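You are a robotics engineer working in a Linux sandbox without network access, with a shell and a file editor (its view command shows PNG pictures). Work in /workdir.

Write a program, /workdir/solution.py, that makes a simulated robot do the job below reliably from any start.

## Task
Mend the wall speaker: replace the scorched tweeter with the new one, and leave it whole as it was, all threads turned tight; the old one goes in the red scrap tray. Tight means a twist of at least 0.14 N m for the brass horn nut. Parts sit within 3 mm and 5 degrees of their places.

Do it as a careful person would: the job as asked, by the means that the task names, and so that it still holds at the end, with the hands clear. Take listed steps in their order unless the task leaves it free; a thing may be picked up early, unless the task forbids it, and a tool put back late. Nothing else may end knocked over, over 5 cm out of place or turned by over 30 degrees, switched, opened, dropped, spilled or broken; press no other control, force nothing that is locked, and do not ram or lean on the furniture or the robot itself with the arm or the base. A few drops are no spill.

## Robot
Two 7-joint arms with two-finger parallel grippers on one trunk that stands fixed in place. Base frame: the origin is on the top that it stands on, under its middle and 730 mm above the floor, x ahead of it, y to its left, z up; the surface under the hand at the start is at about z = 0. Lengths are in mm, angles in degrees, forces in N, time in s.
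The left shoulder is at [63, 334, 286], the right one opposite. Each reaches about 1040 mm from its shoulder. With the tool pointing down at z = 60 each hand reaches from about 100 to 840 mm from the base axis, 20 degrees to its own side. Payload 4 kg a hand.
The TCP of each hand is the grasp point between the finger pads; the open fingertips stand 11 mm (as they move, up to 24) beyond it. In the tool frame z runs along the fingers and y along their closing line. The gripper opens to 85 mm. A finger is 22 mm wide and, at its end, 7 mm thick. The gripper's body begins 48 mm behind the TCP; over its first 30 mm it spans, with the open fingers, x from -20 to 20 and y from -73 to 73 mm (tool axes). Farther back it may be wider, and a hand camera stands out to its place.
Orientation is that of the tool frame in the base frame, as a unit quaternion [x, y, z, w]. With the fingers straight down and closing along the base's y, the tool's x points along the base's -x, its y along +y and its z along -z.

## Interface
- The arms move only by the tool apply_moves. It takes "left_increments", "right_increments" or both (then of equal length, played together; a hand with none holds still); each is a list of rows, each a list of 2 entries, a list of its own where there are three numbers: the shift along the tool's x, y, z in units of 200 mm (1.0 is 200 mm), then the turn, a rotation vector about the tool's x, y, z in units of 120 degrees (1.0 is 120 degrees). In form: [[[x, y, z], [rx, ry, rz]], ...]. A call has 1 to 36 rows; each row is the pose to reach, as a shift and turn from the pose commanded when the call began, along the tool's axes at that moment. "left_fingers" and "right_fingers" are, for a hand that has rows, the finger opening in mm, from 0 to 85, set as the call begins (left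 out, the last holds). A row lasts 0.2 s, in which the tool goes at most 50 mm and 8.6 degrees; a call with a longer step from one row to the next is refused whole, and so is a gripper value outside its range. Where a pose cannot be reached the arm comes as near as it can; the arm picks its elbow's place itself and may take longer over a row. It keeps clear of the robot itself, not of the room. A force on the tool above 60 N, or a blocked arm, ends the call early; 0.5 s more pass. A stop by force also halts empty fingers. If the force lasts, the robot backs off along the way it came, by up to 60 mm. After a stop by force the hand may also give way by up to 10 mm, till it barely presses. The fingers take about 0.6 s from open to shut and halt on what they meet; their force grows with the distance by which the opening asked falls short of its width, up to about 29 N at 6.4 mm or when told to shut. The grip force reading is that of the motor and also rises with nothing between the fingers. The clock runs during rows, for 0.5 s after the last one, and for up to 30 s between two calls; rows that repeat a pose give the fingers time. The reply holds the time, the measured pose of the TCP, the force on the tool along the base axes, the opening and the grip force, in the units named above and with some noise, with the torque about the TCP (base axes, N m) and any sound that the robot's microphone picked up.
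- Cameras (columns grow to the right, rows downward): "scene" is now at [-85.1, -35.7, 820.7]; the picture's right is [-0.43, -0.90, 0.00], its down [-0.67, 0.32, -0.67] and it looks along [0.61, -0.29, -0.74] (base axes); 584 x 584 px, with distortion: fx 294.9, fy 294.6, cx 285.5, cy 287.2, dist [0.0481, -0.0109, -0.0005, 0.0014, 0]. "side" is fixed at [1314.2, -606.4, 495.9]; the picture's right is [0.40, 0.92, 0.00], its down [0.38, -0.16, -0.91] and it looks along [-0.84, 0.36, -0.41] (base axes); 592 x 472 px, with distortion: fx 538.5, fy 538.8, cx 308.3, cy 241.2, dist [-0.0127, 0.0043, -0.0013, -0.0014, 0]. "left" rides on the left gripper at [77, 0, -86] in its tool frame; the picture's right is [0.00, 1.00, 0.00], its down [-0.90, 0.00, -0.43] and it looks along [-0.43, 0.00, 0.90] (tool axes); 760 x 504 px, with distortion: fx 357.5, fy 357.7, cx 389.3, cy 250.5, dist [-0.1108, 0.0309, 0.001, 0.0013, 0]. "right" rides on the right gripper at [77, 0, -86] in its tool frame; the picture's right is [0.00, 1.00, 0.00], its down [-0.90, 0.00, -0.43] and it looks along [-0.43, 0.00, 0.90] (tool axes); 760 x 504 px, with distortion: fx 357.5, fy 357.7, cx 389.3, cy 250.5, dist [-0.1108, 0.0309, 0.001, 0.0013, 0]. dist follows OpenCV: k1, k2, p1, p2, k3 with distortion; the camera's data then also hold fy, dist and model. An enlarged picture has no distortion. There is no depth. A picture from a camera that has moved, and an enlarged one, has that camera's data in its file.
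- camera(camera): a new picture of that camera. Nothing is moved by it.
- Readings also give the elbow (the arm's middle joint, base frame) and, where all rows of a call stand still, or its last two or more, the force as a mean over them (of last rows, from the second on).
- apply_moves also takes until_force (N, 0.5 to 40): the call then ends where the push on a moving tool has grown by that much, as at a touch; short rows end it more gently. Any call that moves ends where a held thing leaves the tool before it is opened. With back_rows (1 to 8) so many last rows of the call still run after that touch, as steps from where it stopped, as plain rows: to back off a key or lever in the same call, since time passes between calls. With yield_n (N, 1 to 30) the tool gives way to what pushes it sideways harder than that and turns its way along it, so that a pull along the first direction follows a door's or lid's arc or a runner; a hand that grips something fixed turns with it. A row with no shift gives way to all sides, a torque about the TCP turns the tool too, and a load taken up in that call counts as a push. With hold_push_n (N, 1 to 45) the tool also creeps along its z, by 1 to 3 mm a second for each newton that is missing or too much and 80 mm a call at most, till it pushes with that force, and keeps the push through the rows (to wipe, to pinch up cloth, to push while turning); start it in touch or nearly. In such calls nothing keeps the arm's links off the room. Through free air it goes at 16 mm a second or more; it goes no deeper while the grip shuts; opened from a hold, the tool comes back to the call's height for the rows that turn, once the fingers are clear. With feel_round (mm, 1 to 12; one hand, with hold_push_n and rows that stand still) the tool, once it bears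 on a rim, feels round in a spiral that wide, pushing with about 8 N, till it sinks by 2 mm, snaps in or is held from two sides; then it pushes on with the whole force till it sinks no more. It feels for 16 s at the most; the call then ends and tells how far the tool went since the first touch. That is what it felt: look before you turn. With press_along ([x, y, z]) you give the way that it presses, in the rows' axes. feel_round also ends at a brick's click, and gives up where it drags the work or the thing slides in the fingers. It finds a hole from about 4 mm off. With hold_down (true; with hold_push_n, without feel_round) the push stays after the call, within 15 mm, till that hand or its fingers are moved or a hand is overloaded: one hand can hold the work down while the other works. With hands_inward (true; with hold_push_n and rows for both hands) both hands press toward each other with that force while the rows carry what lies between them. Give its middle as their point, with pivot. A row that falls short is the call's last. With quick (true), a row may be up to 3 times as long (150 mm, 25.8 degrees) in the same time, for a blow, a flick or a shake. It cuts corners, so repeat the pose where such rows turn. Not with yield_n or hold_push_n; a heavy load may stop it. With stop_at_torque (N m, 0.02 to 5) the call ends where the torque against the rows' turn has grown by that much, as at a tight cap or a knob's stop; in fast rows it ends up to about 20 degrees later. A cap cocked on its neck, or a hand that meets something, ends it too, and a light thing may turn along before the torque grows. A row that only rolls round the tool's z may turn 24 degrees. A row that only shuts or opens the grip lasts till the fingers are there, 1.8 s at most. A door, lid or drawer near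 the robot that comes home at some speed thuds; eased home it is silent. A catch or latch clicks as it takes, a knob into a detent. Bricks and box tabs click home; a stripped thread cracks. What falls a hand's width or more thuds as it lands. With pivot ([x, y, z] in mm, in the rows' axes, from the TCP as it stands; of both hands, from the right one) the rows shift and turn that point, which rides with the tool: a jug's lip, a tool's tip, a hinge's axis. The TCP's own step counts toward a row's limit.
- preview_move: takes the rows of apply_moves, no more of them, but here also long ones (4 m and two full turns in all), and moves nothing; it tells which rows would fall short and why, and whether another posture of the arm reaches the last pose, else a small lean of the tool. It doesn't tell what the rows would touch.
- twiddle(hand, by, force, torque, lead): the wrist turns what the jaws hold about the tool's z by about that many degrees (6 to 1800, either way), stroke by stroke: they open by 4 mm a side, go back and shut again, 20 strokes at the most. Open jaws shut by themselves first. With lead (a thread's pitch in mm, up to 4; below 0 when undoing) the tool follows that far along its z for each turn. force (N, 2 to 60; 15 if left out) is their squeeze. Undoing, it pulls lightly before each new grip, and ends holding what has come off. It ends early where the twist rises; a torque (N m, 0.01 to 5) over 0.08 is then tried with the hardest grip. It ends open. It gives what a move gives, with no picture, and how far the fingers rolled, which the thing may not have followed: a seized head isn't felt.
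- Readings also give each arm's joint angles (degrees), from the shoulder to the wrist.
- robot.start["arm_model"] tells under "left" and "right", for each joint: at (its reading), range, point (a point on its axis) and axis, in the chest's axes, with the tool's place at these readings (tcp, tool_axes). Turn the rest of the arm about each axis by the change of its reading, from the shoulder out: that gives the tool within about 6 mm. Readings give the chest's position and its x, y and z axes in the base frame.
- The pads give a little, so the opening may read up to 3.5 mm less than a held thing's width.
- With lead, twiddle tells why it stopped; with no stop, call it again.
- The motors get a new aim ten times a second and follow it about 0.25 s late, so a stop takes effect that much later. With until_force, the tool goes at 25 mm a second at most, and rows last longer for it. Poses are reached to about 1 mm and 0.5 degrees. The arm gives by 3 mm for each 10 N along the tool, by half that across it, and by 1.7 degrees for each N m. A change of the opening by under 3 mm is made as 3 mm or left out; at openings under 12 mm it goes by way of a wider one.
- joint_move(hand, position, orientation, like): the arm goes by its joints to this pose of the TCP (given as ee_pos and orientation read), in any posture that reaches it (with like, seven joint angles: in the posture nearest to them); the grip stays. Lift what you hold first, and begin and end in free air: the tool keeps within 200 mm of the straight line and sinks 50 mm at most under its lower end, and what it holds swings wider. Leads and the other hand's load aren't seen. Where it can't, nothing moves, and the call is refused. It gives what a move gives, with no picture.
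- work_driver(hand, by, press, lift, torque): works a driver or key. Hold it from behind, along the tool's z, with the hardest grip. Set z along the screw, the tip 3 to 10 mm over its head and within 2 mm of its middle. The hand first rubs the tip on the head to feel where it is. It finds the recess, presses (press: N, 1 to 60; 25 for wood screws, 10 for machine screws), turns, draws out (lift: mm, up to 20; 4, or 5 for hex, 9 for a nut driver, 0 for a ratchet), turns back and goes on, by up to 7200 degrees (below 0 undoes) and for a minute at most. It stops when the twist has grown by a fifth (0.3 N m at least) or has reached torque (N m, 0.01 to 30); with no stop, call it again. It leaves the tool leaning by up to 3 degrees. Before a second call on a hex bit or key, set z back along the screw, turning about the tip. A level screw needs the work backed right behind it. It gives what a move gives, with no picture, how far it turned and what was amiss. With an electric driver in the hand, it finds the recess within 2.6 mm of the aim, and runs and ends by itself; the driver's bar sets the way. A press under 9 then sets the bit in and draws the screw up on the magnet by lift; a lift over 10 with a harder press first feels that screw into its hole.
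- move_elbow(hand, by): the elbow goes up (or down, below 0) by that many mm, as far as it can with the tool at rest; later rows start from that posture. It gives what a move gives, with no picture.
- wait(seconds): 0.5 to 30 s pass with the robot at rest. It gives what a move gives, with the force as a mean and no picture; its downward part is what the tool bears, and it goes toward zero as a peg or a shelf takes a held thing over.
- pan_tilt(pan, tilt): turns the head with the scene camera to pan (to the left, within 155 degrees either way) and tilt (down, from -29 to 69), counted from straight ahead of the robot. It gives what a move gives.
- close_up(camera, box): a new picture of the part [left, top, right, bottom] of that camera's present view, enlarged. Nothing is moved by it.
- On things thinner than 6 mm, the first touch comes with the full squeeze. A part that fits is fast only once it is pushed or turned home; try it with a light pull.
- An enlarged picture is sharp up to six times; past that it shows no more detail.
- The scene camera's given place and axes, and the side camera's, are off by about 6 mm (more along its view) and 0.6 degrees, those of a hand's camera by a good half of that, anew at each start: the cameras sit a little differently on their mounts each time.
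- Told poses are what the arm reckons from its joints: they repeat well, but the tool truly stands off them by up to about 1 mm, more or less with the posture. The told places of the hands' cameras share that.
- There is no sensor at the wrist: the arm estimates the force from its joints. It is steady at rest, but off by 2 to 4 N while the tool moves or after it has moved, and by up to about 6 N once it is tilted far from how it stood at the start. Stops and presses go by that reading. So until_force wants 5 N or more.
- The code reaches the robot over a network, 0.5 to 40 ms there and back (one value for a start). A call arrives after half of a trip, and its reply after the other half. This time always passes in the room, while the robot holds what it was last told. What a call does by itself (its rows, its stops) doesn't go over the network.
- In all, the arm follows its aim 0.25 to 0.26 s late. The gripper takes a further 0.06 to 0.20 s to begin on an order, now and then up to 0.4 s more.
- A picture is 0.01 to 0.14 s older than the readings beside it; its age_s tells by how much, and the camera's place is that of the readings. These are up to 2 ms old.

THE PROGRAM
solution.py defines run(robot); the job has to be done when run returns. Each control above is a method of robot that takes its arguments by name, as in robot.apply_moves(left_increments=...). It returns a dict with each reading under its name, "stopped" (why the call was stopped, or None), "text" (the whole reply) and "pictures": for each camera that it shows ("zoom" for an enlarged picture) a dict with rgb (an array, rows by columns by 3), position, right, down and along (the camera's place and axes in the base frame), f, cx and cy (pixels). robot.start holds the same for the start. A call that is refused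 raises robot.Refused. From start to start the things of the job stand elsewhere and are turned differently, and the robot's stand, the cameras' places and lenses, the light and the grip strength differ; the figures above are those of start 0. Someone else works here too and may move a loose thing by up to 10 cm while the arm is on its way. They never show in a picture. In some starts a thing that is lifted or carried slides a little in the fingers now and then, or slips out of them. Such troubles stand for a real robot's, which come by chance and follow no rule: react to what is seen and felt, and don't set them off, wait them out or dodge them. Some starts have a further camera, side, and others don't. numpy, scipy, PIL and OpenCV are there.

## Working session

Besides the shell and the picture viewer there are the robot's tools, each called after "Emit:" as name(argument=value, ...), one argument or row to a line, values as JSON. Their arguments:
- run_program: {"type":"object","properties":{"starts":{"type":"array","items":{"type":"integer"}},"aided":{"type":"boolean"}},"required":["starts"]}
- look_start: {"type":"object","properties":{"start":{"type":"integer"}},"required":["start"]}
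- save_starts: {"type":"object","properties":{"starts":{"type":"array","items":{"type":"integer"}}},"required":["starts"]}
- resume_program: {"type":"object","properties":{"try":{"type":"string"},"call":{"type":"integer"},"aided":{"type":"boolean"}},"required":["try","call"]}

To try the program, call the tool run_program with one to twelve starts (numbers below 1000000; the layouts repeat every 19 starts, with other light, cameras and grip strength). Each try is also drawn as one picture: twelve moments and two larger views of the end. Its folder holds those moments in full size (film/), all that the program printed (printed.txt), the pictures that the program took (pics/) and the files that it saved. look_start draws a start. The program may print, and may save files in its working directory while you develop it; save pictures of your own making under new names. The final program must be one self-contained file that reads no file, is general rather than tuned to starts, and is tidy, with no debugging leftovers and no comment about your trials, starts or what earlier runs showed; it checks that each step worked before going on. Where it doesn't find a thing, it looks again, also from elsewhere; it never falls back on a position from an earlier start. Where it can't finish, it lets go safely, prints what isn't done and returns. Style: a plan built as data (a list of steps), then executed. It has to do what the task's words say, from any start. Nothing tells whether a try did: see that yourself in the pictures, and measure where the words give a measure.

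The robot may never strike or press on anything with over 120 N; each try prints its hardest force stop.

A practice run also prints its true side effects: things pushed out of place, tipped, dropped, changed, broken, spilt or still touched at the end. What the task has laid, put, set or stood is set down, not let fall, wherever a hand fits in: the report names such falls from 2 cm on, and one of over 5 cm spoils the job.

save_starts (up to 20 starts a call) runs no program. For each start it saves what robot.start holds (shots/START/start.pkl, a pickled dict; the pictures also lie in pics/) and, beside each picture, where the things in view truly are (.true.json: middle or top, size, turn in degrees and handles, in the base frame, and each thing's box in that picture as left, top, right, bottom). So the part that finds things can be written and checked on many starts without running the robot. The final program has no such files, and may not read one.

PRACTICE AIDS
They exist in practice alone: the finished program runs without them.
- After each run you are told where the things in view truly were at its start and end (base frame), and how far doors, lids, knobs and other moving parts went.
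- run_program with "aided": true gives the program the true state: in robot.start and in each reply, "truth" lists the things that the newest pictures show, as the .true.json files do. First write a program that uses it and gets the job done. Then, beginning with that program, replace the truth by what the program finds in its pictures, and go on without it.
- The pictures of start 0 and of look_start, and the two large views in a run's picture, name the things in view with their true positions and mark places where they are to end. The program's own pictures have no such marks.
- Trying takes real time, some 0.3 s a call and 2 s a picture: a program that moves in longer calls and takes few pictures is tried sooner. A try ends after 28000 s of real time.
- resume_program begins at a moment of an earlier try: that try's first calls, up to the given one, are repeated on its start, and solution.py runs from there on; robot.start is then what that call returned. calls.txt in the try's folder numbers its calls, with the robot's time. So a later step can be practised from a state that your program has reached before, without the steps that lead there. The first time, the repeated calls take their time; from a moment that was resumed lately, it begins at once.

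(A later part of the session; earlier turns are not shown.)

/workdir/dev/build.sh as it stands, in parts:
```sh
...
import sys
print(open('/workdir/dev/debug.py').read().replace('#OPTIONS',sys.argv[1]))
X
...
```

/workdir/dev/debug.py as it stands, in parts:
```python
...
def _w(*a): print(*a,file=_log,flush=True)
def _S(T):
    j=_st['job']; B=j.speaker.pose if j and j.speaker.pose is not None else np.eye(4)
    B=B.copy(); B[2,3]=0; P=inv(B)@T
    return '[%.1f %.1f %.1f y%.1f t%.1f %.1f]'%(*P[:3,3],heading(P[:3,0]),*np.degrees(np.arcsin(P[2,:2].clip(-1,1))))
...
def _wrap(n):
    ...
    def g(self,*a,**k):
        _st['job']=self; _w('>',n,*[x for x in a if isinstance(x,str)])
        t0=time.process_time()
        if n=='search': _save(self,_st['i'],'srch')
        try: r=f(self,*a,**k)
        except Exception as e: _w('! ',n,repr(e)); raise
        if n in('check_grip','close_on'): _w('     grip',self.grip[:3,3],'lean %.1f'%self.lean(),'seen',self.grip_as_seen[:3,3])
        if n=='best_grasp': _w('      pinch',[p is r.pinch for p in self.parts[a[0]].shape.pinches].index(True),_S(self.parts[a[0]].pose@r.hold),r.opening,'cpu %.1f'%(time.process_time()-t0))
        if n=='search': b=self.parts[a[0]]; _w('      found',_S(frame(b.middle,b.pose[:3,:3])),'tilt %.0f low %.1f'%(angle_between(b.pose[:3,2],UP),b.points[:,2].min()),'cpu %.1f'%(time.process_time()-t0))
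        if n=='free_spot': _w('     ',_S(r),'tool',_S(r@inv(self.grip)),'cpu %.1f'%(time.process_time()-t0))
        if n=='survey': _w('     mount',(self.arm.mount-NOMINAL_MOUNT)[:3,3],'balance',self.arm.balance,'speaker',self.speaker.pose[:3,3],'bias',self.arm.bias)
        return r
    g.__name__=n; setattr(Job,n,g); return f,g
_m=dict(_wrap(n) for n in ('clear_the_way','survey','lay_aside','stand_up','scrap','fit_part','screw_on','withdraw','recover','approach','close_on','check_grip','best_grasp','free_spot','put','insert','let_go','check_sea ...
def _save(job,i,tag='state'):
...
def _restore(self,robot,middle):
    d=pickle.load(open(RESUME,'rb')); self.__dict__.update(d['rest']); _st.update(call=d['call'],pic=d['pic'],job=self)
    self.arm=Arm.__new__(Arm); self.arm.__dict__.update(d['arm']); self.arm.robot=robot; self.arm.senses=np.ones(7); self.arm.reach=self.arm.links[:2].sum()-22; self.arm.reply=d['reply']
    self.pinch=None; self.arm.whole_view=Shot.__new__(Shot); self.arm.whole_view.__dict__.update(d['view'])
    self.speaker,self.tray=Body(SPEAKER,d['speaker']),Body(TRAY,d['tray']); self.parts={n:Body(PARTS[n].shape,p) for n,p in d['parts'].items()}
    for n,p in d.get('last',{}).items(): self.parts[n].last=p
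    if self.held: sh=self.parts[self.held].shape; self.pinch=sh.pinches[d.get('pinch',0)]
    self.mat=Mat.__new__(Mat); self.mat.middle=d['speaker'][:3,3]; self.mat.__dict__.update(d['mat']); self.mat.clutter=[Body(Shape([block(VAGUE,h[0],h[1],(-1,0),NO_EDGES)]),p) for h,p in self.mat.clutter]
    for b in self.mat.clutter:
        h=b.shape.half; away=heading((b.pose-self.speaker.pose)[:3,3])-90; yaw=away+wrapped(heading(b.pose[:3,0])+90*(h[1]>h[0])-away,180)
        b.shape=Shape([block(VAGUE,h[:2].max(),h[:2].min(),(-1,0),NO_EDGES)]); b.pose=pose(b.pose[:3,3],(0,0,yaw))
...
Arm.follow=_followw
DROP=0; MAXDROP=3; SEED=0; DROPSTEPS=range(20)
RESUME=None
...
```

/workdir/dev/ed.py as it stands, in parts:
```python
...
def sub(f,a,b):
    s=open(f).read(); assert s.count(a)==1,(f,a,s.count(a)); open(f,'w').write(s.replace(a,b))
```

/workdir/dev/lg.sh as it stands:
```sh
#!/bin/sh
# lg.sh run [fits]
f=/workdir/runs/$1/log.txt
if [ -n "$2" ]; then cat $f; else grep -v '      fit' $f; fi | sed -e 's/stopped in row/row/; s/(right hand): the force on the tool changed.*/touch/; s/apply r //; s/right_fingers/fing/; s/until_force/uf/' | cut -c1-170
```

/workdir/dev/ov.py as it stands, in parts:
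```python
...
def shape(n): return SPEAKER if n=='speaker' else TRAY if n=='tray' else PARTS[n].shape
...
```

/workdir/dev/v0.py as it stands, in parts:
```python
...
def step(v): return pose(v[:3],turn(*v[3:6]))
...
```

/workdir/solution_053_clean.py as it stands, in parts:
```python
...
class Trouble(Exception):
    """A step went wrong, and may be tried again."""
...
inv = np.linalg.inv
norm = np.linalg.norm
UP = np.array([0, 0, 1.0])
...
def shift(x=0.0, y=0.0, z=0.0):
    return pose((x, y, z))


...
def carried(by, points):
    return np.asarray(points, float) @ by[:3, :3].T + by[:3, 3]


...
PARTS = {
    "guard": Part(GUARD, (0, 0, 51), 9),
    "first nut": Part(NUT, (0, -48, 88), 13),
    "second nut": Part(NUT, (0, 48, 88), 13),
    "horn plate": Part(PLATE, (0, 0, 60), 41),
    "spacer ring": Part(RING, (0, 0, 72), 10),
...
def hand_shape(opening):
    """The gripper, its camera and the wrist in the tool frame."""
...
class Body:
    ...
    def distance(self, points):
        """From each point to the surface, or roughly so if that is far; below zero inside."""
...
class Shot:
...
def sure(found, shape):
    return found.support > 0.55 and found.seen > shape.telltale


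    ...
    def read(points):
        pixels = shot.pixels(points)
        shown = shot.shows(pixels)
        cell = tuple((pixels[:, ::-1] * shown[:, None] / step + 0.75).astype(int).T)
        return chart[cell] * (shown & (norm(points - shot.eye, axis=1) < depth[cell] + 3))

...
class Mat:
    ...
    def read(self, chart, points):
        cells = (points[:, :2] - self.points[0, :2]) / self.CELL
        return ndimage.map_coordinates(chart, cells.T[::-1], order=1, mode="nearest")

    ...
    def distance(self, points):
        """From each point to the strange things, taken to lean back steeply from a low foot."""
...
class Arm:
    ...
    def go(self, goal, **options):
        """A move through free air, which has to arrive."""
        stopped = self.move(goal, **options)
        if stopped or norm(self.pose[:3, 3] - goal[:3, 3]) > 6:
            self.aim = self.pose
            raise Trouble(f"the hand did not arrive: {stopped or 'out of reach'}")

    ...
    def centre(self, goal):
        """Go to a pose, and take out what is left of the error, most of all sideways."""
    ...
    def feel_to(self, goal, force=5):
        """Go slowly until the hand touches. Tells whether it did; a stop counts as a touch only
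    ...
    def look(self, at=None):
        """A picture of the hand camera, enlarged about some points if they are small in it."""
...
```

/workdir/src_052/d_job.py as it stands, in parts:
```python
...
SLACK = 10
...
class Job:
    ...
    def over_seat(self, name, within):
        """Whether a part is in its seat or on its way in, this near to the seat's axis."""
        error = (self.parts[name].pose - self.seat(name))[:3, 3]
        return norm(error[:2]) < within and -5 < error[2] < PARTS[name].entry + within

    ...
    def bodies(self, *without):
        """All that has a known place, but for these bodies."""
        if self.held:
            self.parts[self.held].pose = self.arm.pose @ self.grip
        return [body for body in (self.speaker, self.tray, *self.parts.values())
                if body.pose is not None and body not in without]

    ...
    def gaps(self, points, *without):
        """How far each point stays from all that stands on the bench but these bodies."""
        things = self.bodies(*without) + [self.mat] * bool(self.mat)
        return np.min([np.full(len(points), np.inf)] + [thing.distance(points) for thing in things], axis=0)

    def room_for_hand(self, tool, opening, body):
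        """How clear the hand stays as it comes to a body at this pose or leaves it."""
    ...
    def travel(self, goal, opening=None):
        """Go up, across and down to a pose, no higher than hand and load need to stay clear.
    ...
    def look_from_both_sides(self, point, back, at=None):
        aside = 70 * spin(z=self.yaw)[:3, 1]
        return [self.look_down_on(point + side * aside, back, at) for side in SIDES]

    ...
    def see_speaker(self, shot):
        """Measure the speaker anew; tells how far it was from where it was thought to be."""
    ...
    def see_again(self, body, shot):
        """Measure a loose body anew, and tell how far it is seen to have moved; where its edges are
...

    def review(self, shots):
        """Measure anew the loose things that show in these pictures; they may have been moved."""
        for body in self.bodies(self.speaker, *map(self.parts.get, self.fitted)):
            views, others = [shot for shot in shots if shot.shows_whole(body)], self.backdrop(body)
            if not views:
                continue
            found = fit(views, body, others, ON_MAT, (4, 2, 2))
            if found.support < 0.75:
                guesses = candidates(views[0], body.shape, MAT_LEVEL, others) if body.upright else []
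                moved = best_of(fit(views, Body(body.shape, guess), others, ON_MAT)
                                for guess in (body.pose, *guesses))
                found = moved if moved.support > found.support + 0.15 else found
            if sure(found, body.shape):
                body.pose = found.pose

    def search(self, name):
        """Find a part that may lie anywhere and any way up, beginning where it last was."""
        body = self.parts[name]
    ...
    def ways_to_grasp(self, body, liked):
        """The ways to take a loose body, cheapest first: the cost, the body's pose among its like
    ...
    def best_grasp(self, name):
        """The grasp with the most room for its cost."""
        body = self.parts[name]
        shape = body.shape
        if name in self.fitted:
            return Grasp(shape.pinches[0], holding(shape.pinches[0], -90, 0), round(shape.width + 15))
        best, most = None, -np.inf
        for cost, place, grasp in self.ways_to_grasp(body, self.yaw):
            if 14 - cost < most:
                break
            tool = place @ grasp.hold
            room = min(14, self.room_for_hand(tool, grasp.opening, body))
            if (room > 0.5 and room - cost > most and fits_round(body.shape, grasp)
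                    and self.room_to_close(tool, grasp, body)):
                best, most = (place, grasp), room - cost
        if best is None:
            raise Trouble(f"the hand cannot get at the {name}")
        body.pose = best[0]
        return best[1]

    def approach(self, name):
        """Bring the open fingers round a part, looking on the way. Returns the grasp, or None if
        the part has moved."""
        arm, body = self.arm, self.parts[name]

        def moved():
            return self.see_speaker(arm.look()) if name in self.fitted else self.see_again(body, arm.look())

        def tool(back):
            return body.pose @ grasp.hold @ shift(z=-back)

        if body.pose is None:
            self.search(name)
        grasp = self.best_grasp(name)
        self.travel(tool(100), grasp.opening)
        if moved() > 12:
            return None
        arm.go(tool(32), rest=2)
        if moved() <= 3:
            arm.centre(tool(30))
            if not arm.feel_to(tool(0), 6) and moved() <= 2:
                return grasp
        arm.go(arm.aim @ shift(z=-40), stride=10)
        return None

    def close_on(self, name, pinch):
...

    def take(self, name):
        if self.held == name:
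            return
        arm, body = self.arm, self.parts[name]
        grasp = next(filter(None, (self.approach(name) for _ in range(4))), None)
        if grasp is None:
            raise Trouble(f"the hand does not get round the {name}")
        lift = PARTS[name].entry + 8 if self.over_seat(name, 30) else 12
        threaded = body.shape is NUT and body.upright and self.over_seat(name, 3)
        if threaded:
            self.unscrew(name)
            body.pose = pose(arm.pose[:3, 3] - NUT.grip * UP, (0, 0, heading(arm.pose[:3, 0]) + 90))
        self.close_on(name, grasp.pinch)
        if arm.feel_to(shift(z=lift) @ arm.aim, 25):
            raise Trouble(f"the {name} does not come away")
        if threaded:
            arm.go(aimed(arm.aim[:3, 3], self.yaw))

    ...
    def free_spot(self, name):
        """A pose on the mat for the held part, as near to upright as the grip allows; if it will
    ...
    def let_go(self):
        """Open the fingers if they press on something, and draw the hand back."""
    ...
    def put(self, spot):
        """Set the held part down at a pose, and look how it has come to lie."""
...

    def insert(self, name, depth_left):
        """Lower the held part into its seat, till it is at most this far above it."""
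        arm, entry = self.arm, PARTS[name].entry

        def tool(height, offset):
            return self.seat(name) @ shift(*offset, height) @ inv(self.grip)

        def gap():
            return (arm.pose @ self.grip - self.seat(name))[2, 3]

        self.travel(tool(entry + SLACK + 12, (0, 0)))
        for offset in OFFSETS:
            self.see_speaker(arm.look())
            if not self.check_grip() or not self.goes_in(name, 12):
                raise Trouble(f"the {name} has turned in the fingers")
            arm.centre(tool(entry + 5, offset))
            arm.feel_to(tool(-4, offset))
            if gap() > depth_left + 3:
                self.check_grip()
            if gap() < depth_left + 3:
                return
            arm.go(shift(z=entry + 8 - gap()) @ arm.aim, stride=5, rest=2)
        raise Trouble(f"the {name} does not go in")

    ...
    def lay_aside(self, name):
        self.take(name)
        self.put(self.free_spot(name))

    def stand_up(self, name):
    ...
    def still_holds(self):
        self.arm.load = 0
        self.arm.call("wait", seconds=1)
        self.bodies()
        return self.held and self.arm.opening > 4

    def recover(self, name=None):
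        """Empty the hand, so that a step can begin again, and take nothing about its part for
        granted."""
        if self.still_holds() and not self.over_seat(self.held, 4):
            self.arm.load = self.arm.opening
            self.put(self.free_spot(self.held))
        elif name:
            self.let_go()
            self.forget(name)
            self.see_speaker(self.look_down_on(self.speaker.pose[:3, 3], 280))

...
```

View /workdir/pics/ov.png

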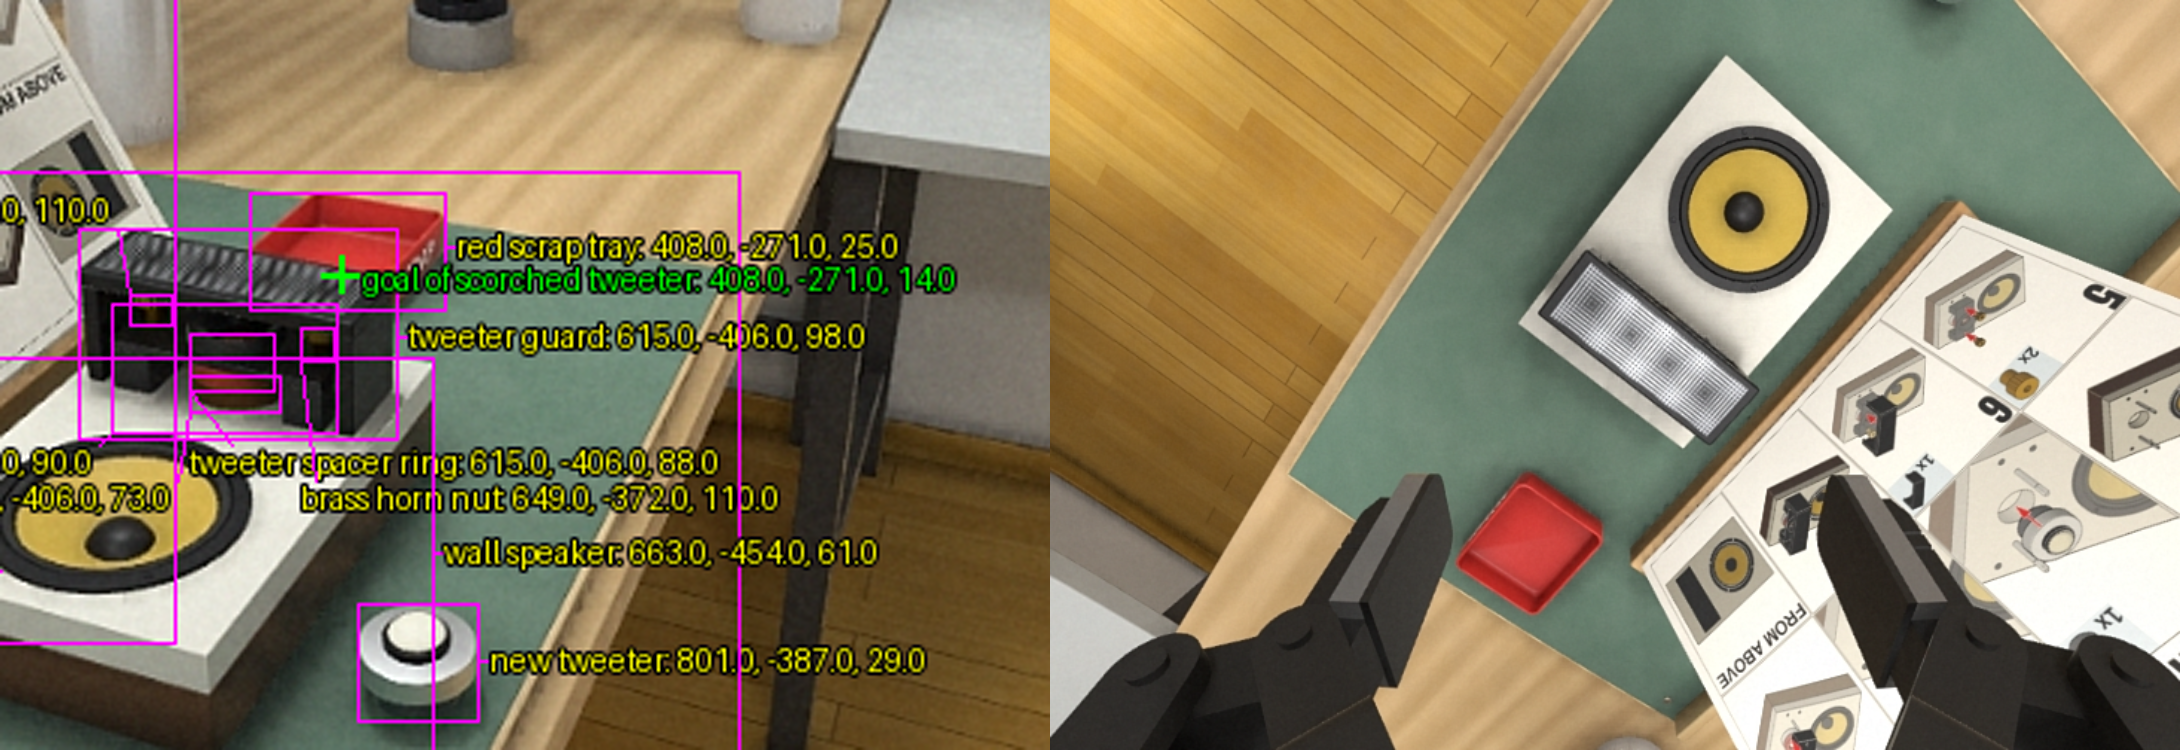

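```bash
cd /workdir && md5sum solution.py solution_053_clean.py && diff -rq src src_052; python - <<'E'
import cv2,numpy as np,glob
a=cv2.imread('/workdir/start0/pics/000_side.png'); print(a.shape)
a=cv2.resize(a[170:420,170:520],None,fx=3,fy=3,interpolation=cv2.INTER_CUBIC)
b=cv2.imread(glob.glob('/workdir/runs/054_start433/pics/008_*.png')[0]); b=cv2.resize(b,(int(760*750/504),750))
cv2.imwrite('/workdir/pics/ov.png',np.hstack([a,b]))
E
```

```text
45db66289ef1bfc1d9e91d1bb209b70f  solution.py
45db66289ef1bfc1d9e91d1bb209b70f  solution_053_clean.py
(472, 592, 3)
```

View /workdir/pics/ov.png

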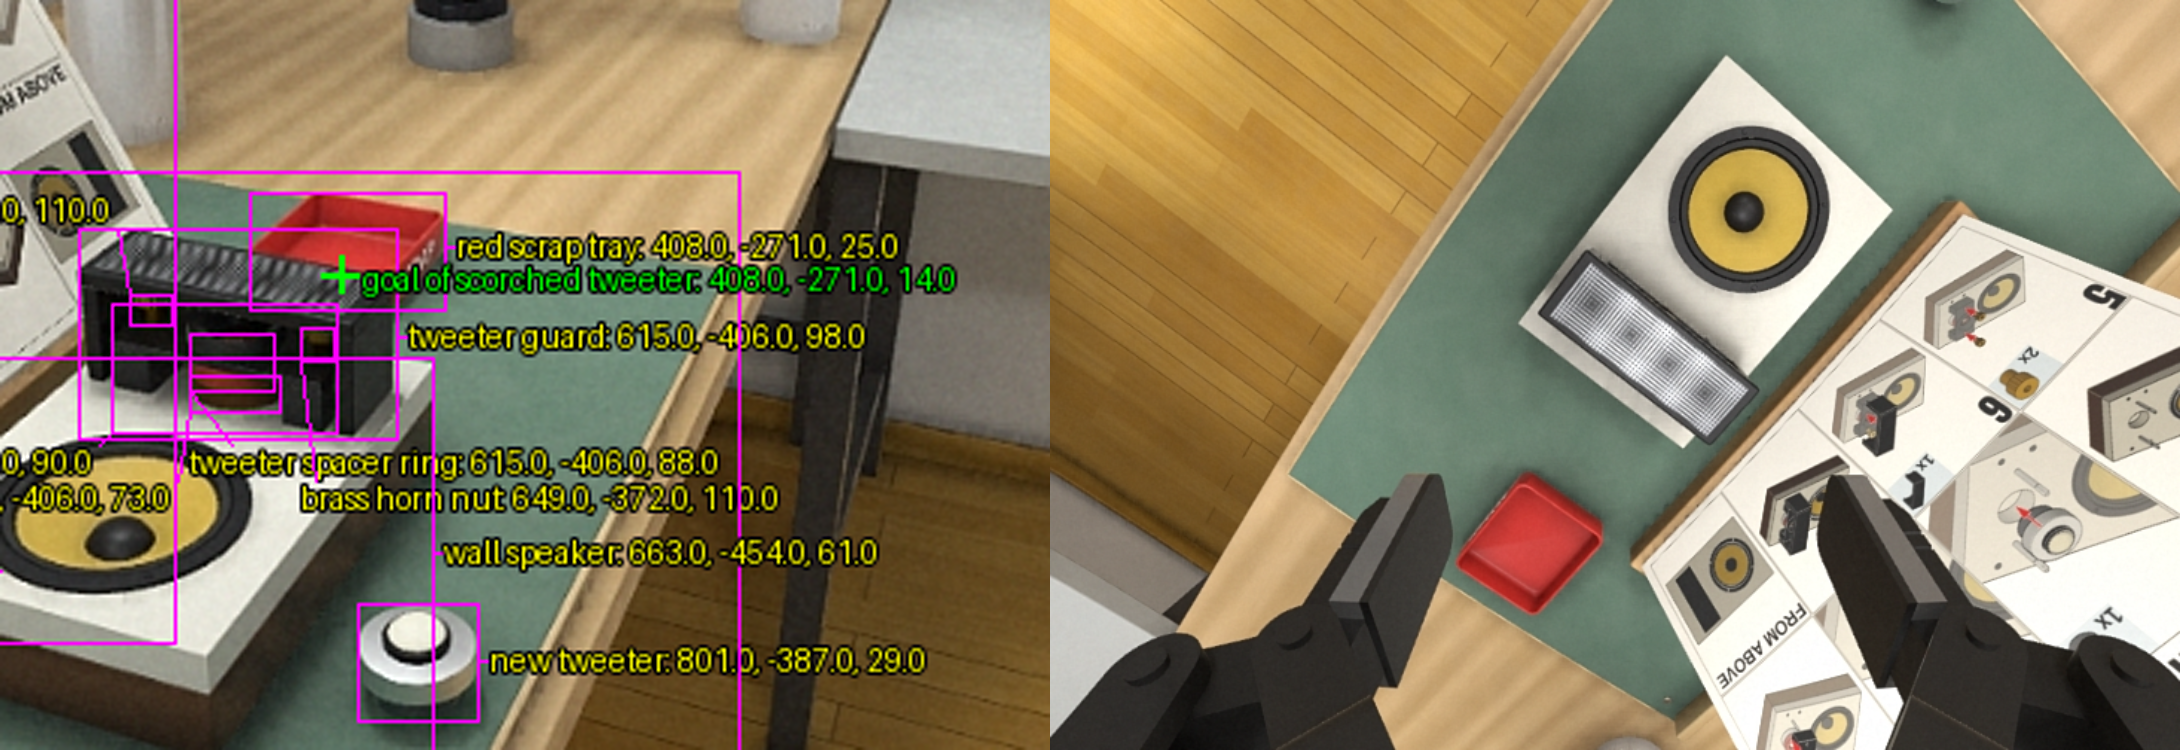

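```bash
cd /workdir && python - <<'E'
exec(open('/workdir/dev/ed.py').read())
sub(J,'''    def review(self, shots):
        """Measure anew the loose things that show in these pictures; they may have been moved."""
        for body in self.bodies(self.speaker, *map(self.parts.get, self.fitted)):
''','''    def review(self, shots, *without):
        """Measure anew the loose things that show in these pictures, but for these bodies; tells
        how far one is seen to have moved at the most."""
        farthest = 0
        for body in self.bodies(self.speaker, *map(self.parts.get, [self.held, *self.fitted]), *without):
''')
sub(J,'''                found = moved if moved.support > found.support + 0.15 else found
            if sure(found, body.shape):
                body.pose = found.pose
''','''                found = moved if moved.support > found.support + 0.15 else found
            if sure(found, body.shape):
                before, body.pose = body.middle, found.pose
                farthest = max(farthest, norm(body.middle - before))
        return farthest
''')
sub(J,'''        """The grasp with the most room for its cost."""''','''        """The grasp with the most room for its cost; None if the hand cannot get at the part."""''')
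sub(J,'''        if best is None:
            raise Trouble(f"the hand cannot get at the {name}")
        body.pose = best[0]
        return best[1]

    def approach(self, name):
        """Bring the open fingers round a part, looking on the way. Returns the grasp, or None if
        the part has moved."""
        arm, body = self.arm, self.parts[name]

        def moved():
            return self.see_speaker(arm.look()) if name in self.fitted else self.see_again(body, arm.look())

        def tool(back):
            return body.pose @ grasp.hold @ shift(z=-back)

        if body.pose is None:
            self.search(name)
        grasp = self.best_grasp(name)
        self.travel(tool(100), grasp.opening)
        if moved() > 12:
            return None
        arm.go(tool(32), rest=2)
        if moved() <= 3:
            arm.centre(tool(30))
            if not arm.feel_to(tool(0), 6) and moved() <= 2:
                return grasp
        arm.go(arm.aim @ shift(z=-40), stride=10)
        return None
''','''        body.pose, grasp = best
        return grasp

    def in_the_way(self, name, grasp):
        """A loose part that lies over this one or leaves the hand little room, and can be taken."""
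        body = self.parts[name]
        above = np.vstack([body.points + z * UP for z in range(0, 90, 3)])
        needs = [(above, 45)]
        if grasp:
            needs = [(above, -1.5), (carried(body.pose @ grasp.hold, hand_shape(grasp.opening).points), 3)]
        for other in sorted(set(PARTS) - self.fitted - {name, "old tweeter"}):
            if any(self.parts[other].distance(space).min() < gap for space, gap in needs) and self.best_grasp(other):
                return other
        return None

    def get_round(self, name, make_way):
        """Bring the open fingers round a part; with `make_way`, what hinders that is laid aside."""
        for _ in range(5):
            for lost in [other for other, part in self.parts.items() if part.pose is None]:
                self.search(lost)
            grasp = self.best_grasp(name)
            other = make_way and self.in_the_way(name, grasp)
            if other:
                self.take(other, make_way=False)
                self.set_down()
            elif not grasp:
                raise Trouble(f"the hand cannot get at the {name}")
            elif self.approach(name, grasp):
                return grasp
        raise Trouble(f"the hand does not get round the {name}")

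    def approach(self, name, grasp):
        """Go to a grasp, looking on the way. False if the part or a neighbour has moved, or if
        the hand meets something."""
        arm, body = self.arm, self.parts[name]

        def moved(shot):
            return self.see_speaker(shot) if name in self.fitted else self.see_again(body, shot)

        def tool(back):
            return body.pose @ grasp.hold @ shift(z=-back)

        self.travel(tool(100), grasp.opening)
        shot, blocked = arm.look(), False
        if max(0 if name in self.fitted else self.review([shot], body), moved(shot)) > 12:
            return False
        arm.go(tool(32), rest=2)
        if moved(arm.look()) <= 3:
            arm.centre(tool(30))
            blocked = arm.feel_to(tool(0), 6)
            if not blocked and moved(arm.look()) <= 2:
                return True
        arm.go(arm.aim @ shift(z=-40), stride=10)
        if blocked:
            self.review(self.look_from_both_sides(body.middle * (1, 1, 0), 250))
        return False
''')
sub(J,'''        best, most = None, -np.inf
        for cost, place, grasp in self.ways_to_grasp(body, self.yaw):''','''        best, most = (body.pose, None), -np.inf
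        for cost, place, grasp in self.ways_to_grasp(body, self.yaw):''')
sub(J,'''    def take(self, name):
        if self.held == name:
            return
        arm, body = self.arm, self.parts[name]
        grasp = next(filter(None, (self.approach(name) for _ in range(4))), None)
        if grasp is None:
            raise Trouble(f"the hand does not get round the {name}")
''','''    def take(self, name, make_way=True):
        if self.held == name:
            return
        arm, body = self.arm, self.parts[name]
        grasp = self.get_round(name, make_way)
''')
sub(J,'''    def insert(self, name, depth_left):''','''    def set_down(self):
        """Put the held part on a free spot, after a look whether that is still free."""
        body, spot = self.parts[self.held], self.free_spot(self.held)
        tool = spot @ inv(self.grip)
        self.travel(shift(z=SLACK + 50) @ tool)
        if self.review([self.arm.look()]) > 12 and (
                self.gaps(carried(spot, body.shape.points), body).min() < 5
                or self.room_for_hand(tool, round(self.pinch.width + 14), body) < 5):
            spot = self.free_spot(self.held)
        self.put(spot)

    def insert(self, name, depth_left):''')
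sub(J,'''        self.take(name)
        self.put(self.free_spot(name))
''','''        self.take(name)
        self.set_down()
''')
sub(J,'''        """Empty the hand, so that a step can begin again, and take nothing about its part for
        granted."""
        if self.still_holds() and not self.over_seat(self.held, 4):
            self.arm.load = self.arm.opening
            self.put(self.free_spot(self.held))
        elif name:
            self.let_go()
''','''        """Empty the hand, so that a step can begin again, and take nothing for granted about the
        part that was in it, or else about that of the step."""
        name = self.held or name
        if self.still_holds() and not self.over_seat(name, 4):
            self.arm.load = self.arm.opening
            self.set_down()
        elif name:
            self.let_go()
''')
s=open('dev/debug.py').read()
s=s.replace("if n=='best_grasp': _w(","if n=='review' and r>2: _w('      REVIEW %.1f'%r,[(k,_S(b.pose)) for k,b in [*self.parts.items(),('tray',self.tray)] if b.pose is not None and k in was and norm(b.middle-was[k])>2 and k!=self.held])\n        if n=='in_the_way' and r: _w('## IN THE WAY',r)\n        if n=='best_grasp' and r: _w(")
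s=s.replace("        t0=time.process_time()\n","        t0=time.process_time(); was={k:b.middle for k,b in [*self.parts.items(),('tray',self.tray)] if b.pose is not None} if n=='review' else 0\n")
s=s.replace("'check_seated','search'))","'check_seated','search','review','in_the_way'))")
s=s.replace("self.arm.reply=d['reply']","self.arm.reply=robot.start if FRESH else d['reply']; self.arm.aim=self.arm.pose if FRESH else self.arm.aim").replace("DROP=0; MAXDROP","FRESH=0; DROP=0; MAXDROP")
open('dev/debug.py','w').write(s)
E
grep -n "self.approach\|best_grasp(\|free_spot(" src/d_job.py; sh dev/build.sh ""
```

```text
381:    def best_grasp(self, name):
407:            if any(self.parts[other].distance(space).min() < gap for space, gap in needs) and self.best_grasp(other):
416:            grasp = self.best_grasp(name)
423:            elif self.approach(name, grasp):
510:    def free_spot(self, name):
604:        body, spot = self.parts[self.held], self.free_spot(self.held)
610:            spot = self.free_spot(self.held)
```

Emit:
run_program(
  starts=[433,440],
)

```text
start 433: the program ran to its end; ended at 1266 s after 370 calls; force stops 0; side effects: none; picture: runs/055_start433/film.png
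truly, at the start (base frame, mm): new tweeter middle [874.0, -676.0, 29.0], turned -164.0 degrees; tweeter spacer ring middle [615.0, -406.0, 88.0], turned 135.0 degrees; horn plate middle [615.0, -406.0, 90.0], turned 135.0 degrees; brass horn nut middle [649.0, -372.0, 110.0], turned 135.0 degrees; brass horn nut middle [581.0, -440.0, 110.0], turned 135.0 degrees; tweeter guard middle [615.0, -406.0, 98.0], turned 135.0 degrees; scorched tweeter middle [615.0, -406.0, 73.0], turned 135.0 degrees; horn scrap top [408.0, -271.0, 14.0], turned 135.0 degrees; speaker leaflet middle [466.0, -595.0, 173.0], turned 135.0 degrees; repair work board middle [581.0, -479.0, 20.0], turned 135.0 degrees; red scrap tray middle [408.0, -271.0, 25.0], turned 135.0 degrees; wall speaker middle [663.0, -454.0, 61.0], turned 135.0 degrees
truly, at the end (base frame, mm): new tweeter middle [614.0, -407.0, 73.0], turned -104.0 degrees; tweeter spacer ring middle [613.0, -407.0, 88.0], turned 113.0 degrees; horn plate middle [615.0, -406.0, 90.0], turned 135.0 degrees; brass horn nut middle [648.0, -372.0, 110.0], turned 91.0 degrees; brass horn nut middle [580.0, -440.0, 110.0], turned 1.0 degrees; tweeter guard middle [614.0, -406.0, 98.0], turned 135.0 degrees; scorched tweeter middle [406.0, -272.0, 33.0], turned 135.0 degrees; horn scrap top [408.0, -271.0, 14.0], turned 135.0 degrees; wall speaker middle [662.0, -454.0, 61.0], turned 135.0 degrees; speaker leaflet middle [466.0, -595.0, 173.0], turned 135.0 degrees; repair work board middle [581.0, -479.0, 20.0], turned 135.0 degrees; red scrap tray middle [408.0, -271.0, 25.0], turned 135.0 degrees; clip microphone box middle [444.0, 484.0, 16.0], turned 49.0 degrees; direct box middle [373.0, 540.0, 18.0], turned 42.0 degrees
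The speaker is mended.
real s 840

start 440: the program ran to its end; ended at 1275 s after 362 calls; force stops 0; side effects: none; picture: runs/055_start440/film.png
truly, at the start (base frame, mm): new tweeter middle [765.0, -603.0, 29.0], turned 23.0 degrees; tweeter spacer ring middle [615.0, -406.0, 88.0], turned 135.0 degrees; horn plate middle [615.0, -406.0, 90.0], turned 135.0 degrees; brass horn nut middle [649.0, -372.0, 110.0], turned 135.0 degrees; brass horn nut middle [581.0, -440.0, 110.0], turned 135.0 degrees; tweeter guard middle [615.0, -406.0, 98.0], turned 135.0 degrees; scorched tweeter middle [615.0, -406.0, 73.0], turned 135.0 degrees; horn scrap top [408.0, -271.0, 14.0], turned 135.0 degrees; speaker leaflet middle [466.0, -595.0, 173.0], turned 135.0 degrees; repair work board middle [581.0, -479.0, 20.0], turned 135.0 degrees; wall speaker middle [663.0, -454.0, 61.0], turned 135.0 degrees; red scrap tray middle [408.0, -271.0, 25.0], turned 135.0 degrees
truly, at the end (base frame, mm): new tweeter middle [614.0, -406.0, 73.0], turned 98.0 degrees; tweeter spacer ring middle [614.0, -406.0, 88.0], turned 112.0 degrees; horn plate middle [614.0, -408.0, 90.0], turned 135.0 degrees; brass horn nut middle [648.0, -372.0, 110.0], turned 65.0 degrees; brass horn nut middle [580.0, -440.0, 110.0], turned 66.0 degrees; tweeter guard middle [614.0, -406.0, 98.0], turned 135.0 degrees; scorched tweeter middle [411.0, -267.0, 33.0], turned 135.0 degrees; horn scrap top [408.0, -271.0, 14.0], turned 135.0 degrees; wall speaker middle [662.0, -454.0, 61.0], turned 135.0 degrees; speaker leaflet middle [466.0, -595.0, 173.0], turned 135.0 degrees; repair work board middle [581.0, -479.0, 20.0], turned 135.0 degrees; red scrap tray middle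 [408.0, -271.0, 25.0], turned 135.0 degrees; clip microphone box middle [444.0, 484.0, 16.0], turned 49.0 degrees; direct box middle [373.0, 540.0, 18.0], turned 42.0 degrees
The speaker is mended.
real s 832
```

```bash
cd /workdir; ls; ls runs | tail -30; cat dev/build.sh; sh dev/lg.sh 055_start433 | grep -E 'REVIEW|IN THE WAY'; sh dev/lg.sh 055_start440 | grep -E 'REVIEW|IN THE WAY'
```

```text
__pycache__
dev
made
pics
runs
shots
solution.py
solution_043_clean.py
solution_053_clean.py
src
src_027
src_035
src_043
src_046
src_048
src_049
src_050
src_052
start0
051_start318
051_start319
051_start320
051_start321
051_start322
051_start323
052_start323
053_start400
053_start401
053_start402
053_start403
053_start404
053_start405
053_start406
053_start407
053_start408
053_start409
053_start410
054_start412
054_start413
054_start414
054_start415
054_start416
054_start417
054_start418
054_start430
054_start432
054_start433
055_start433
055_start440
cd /workdir; cat src/a_model.py src/b_vision.py src/c_arm.py src/d_job.py > solution.py
if [ "$1" != final ]; then python - "$1" <<'X' >> solution.py
import sys
print(open('/workdir/dev/debug.py').read().replace('#OPTIONS',sys.argv[1]))
X
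fi
python -m py_compile solution.py
```

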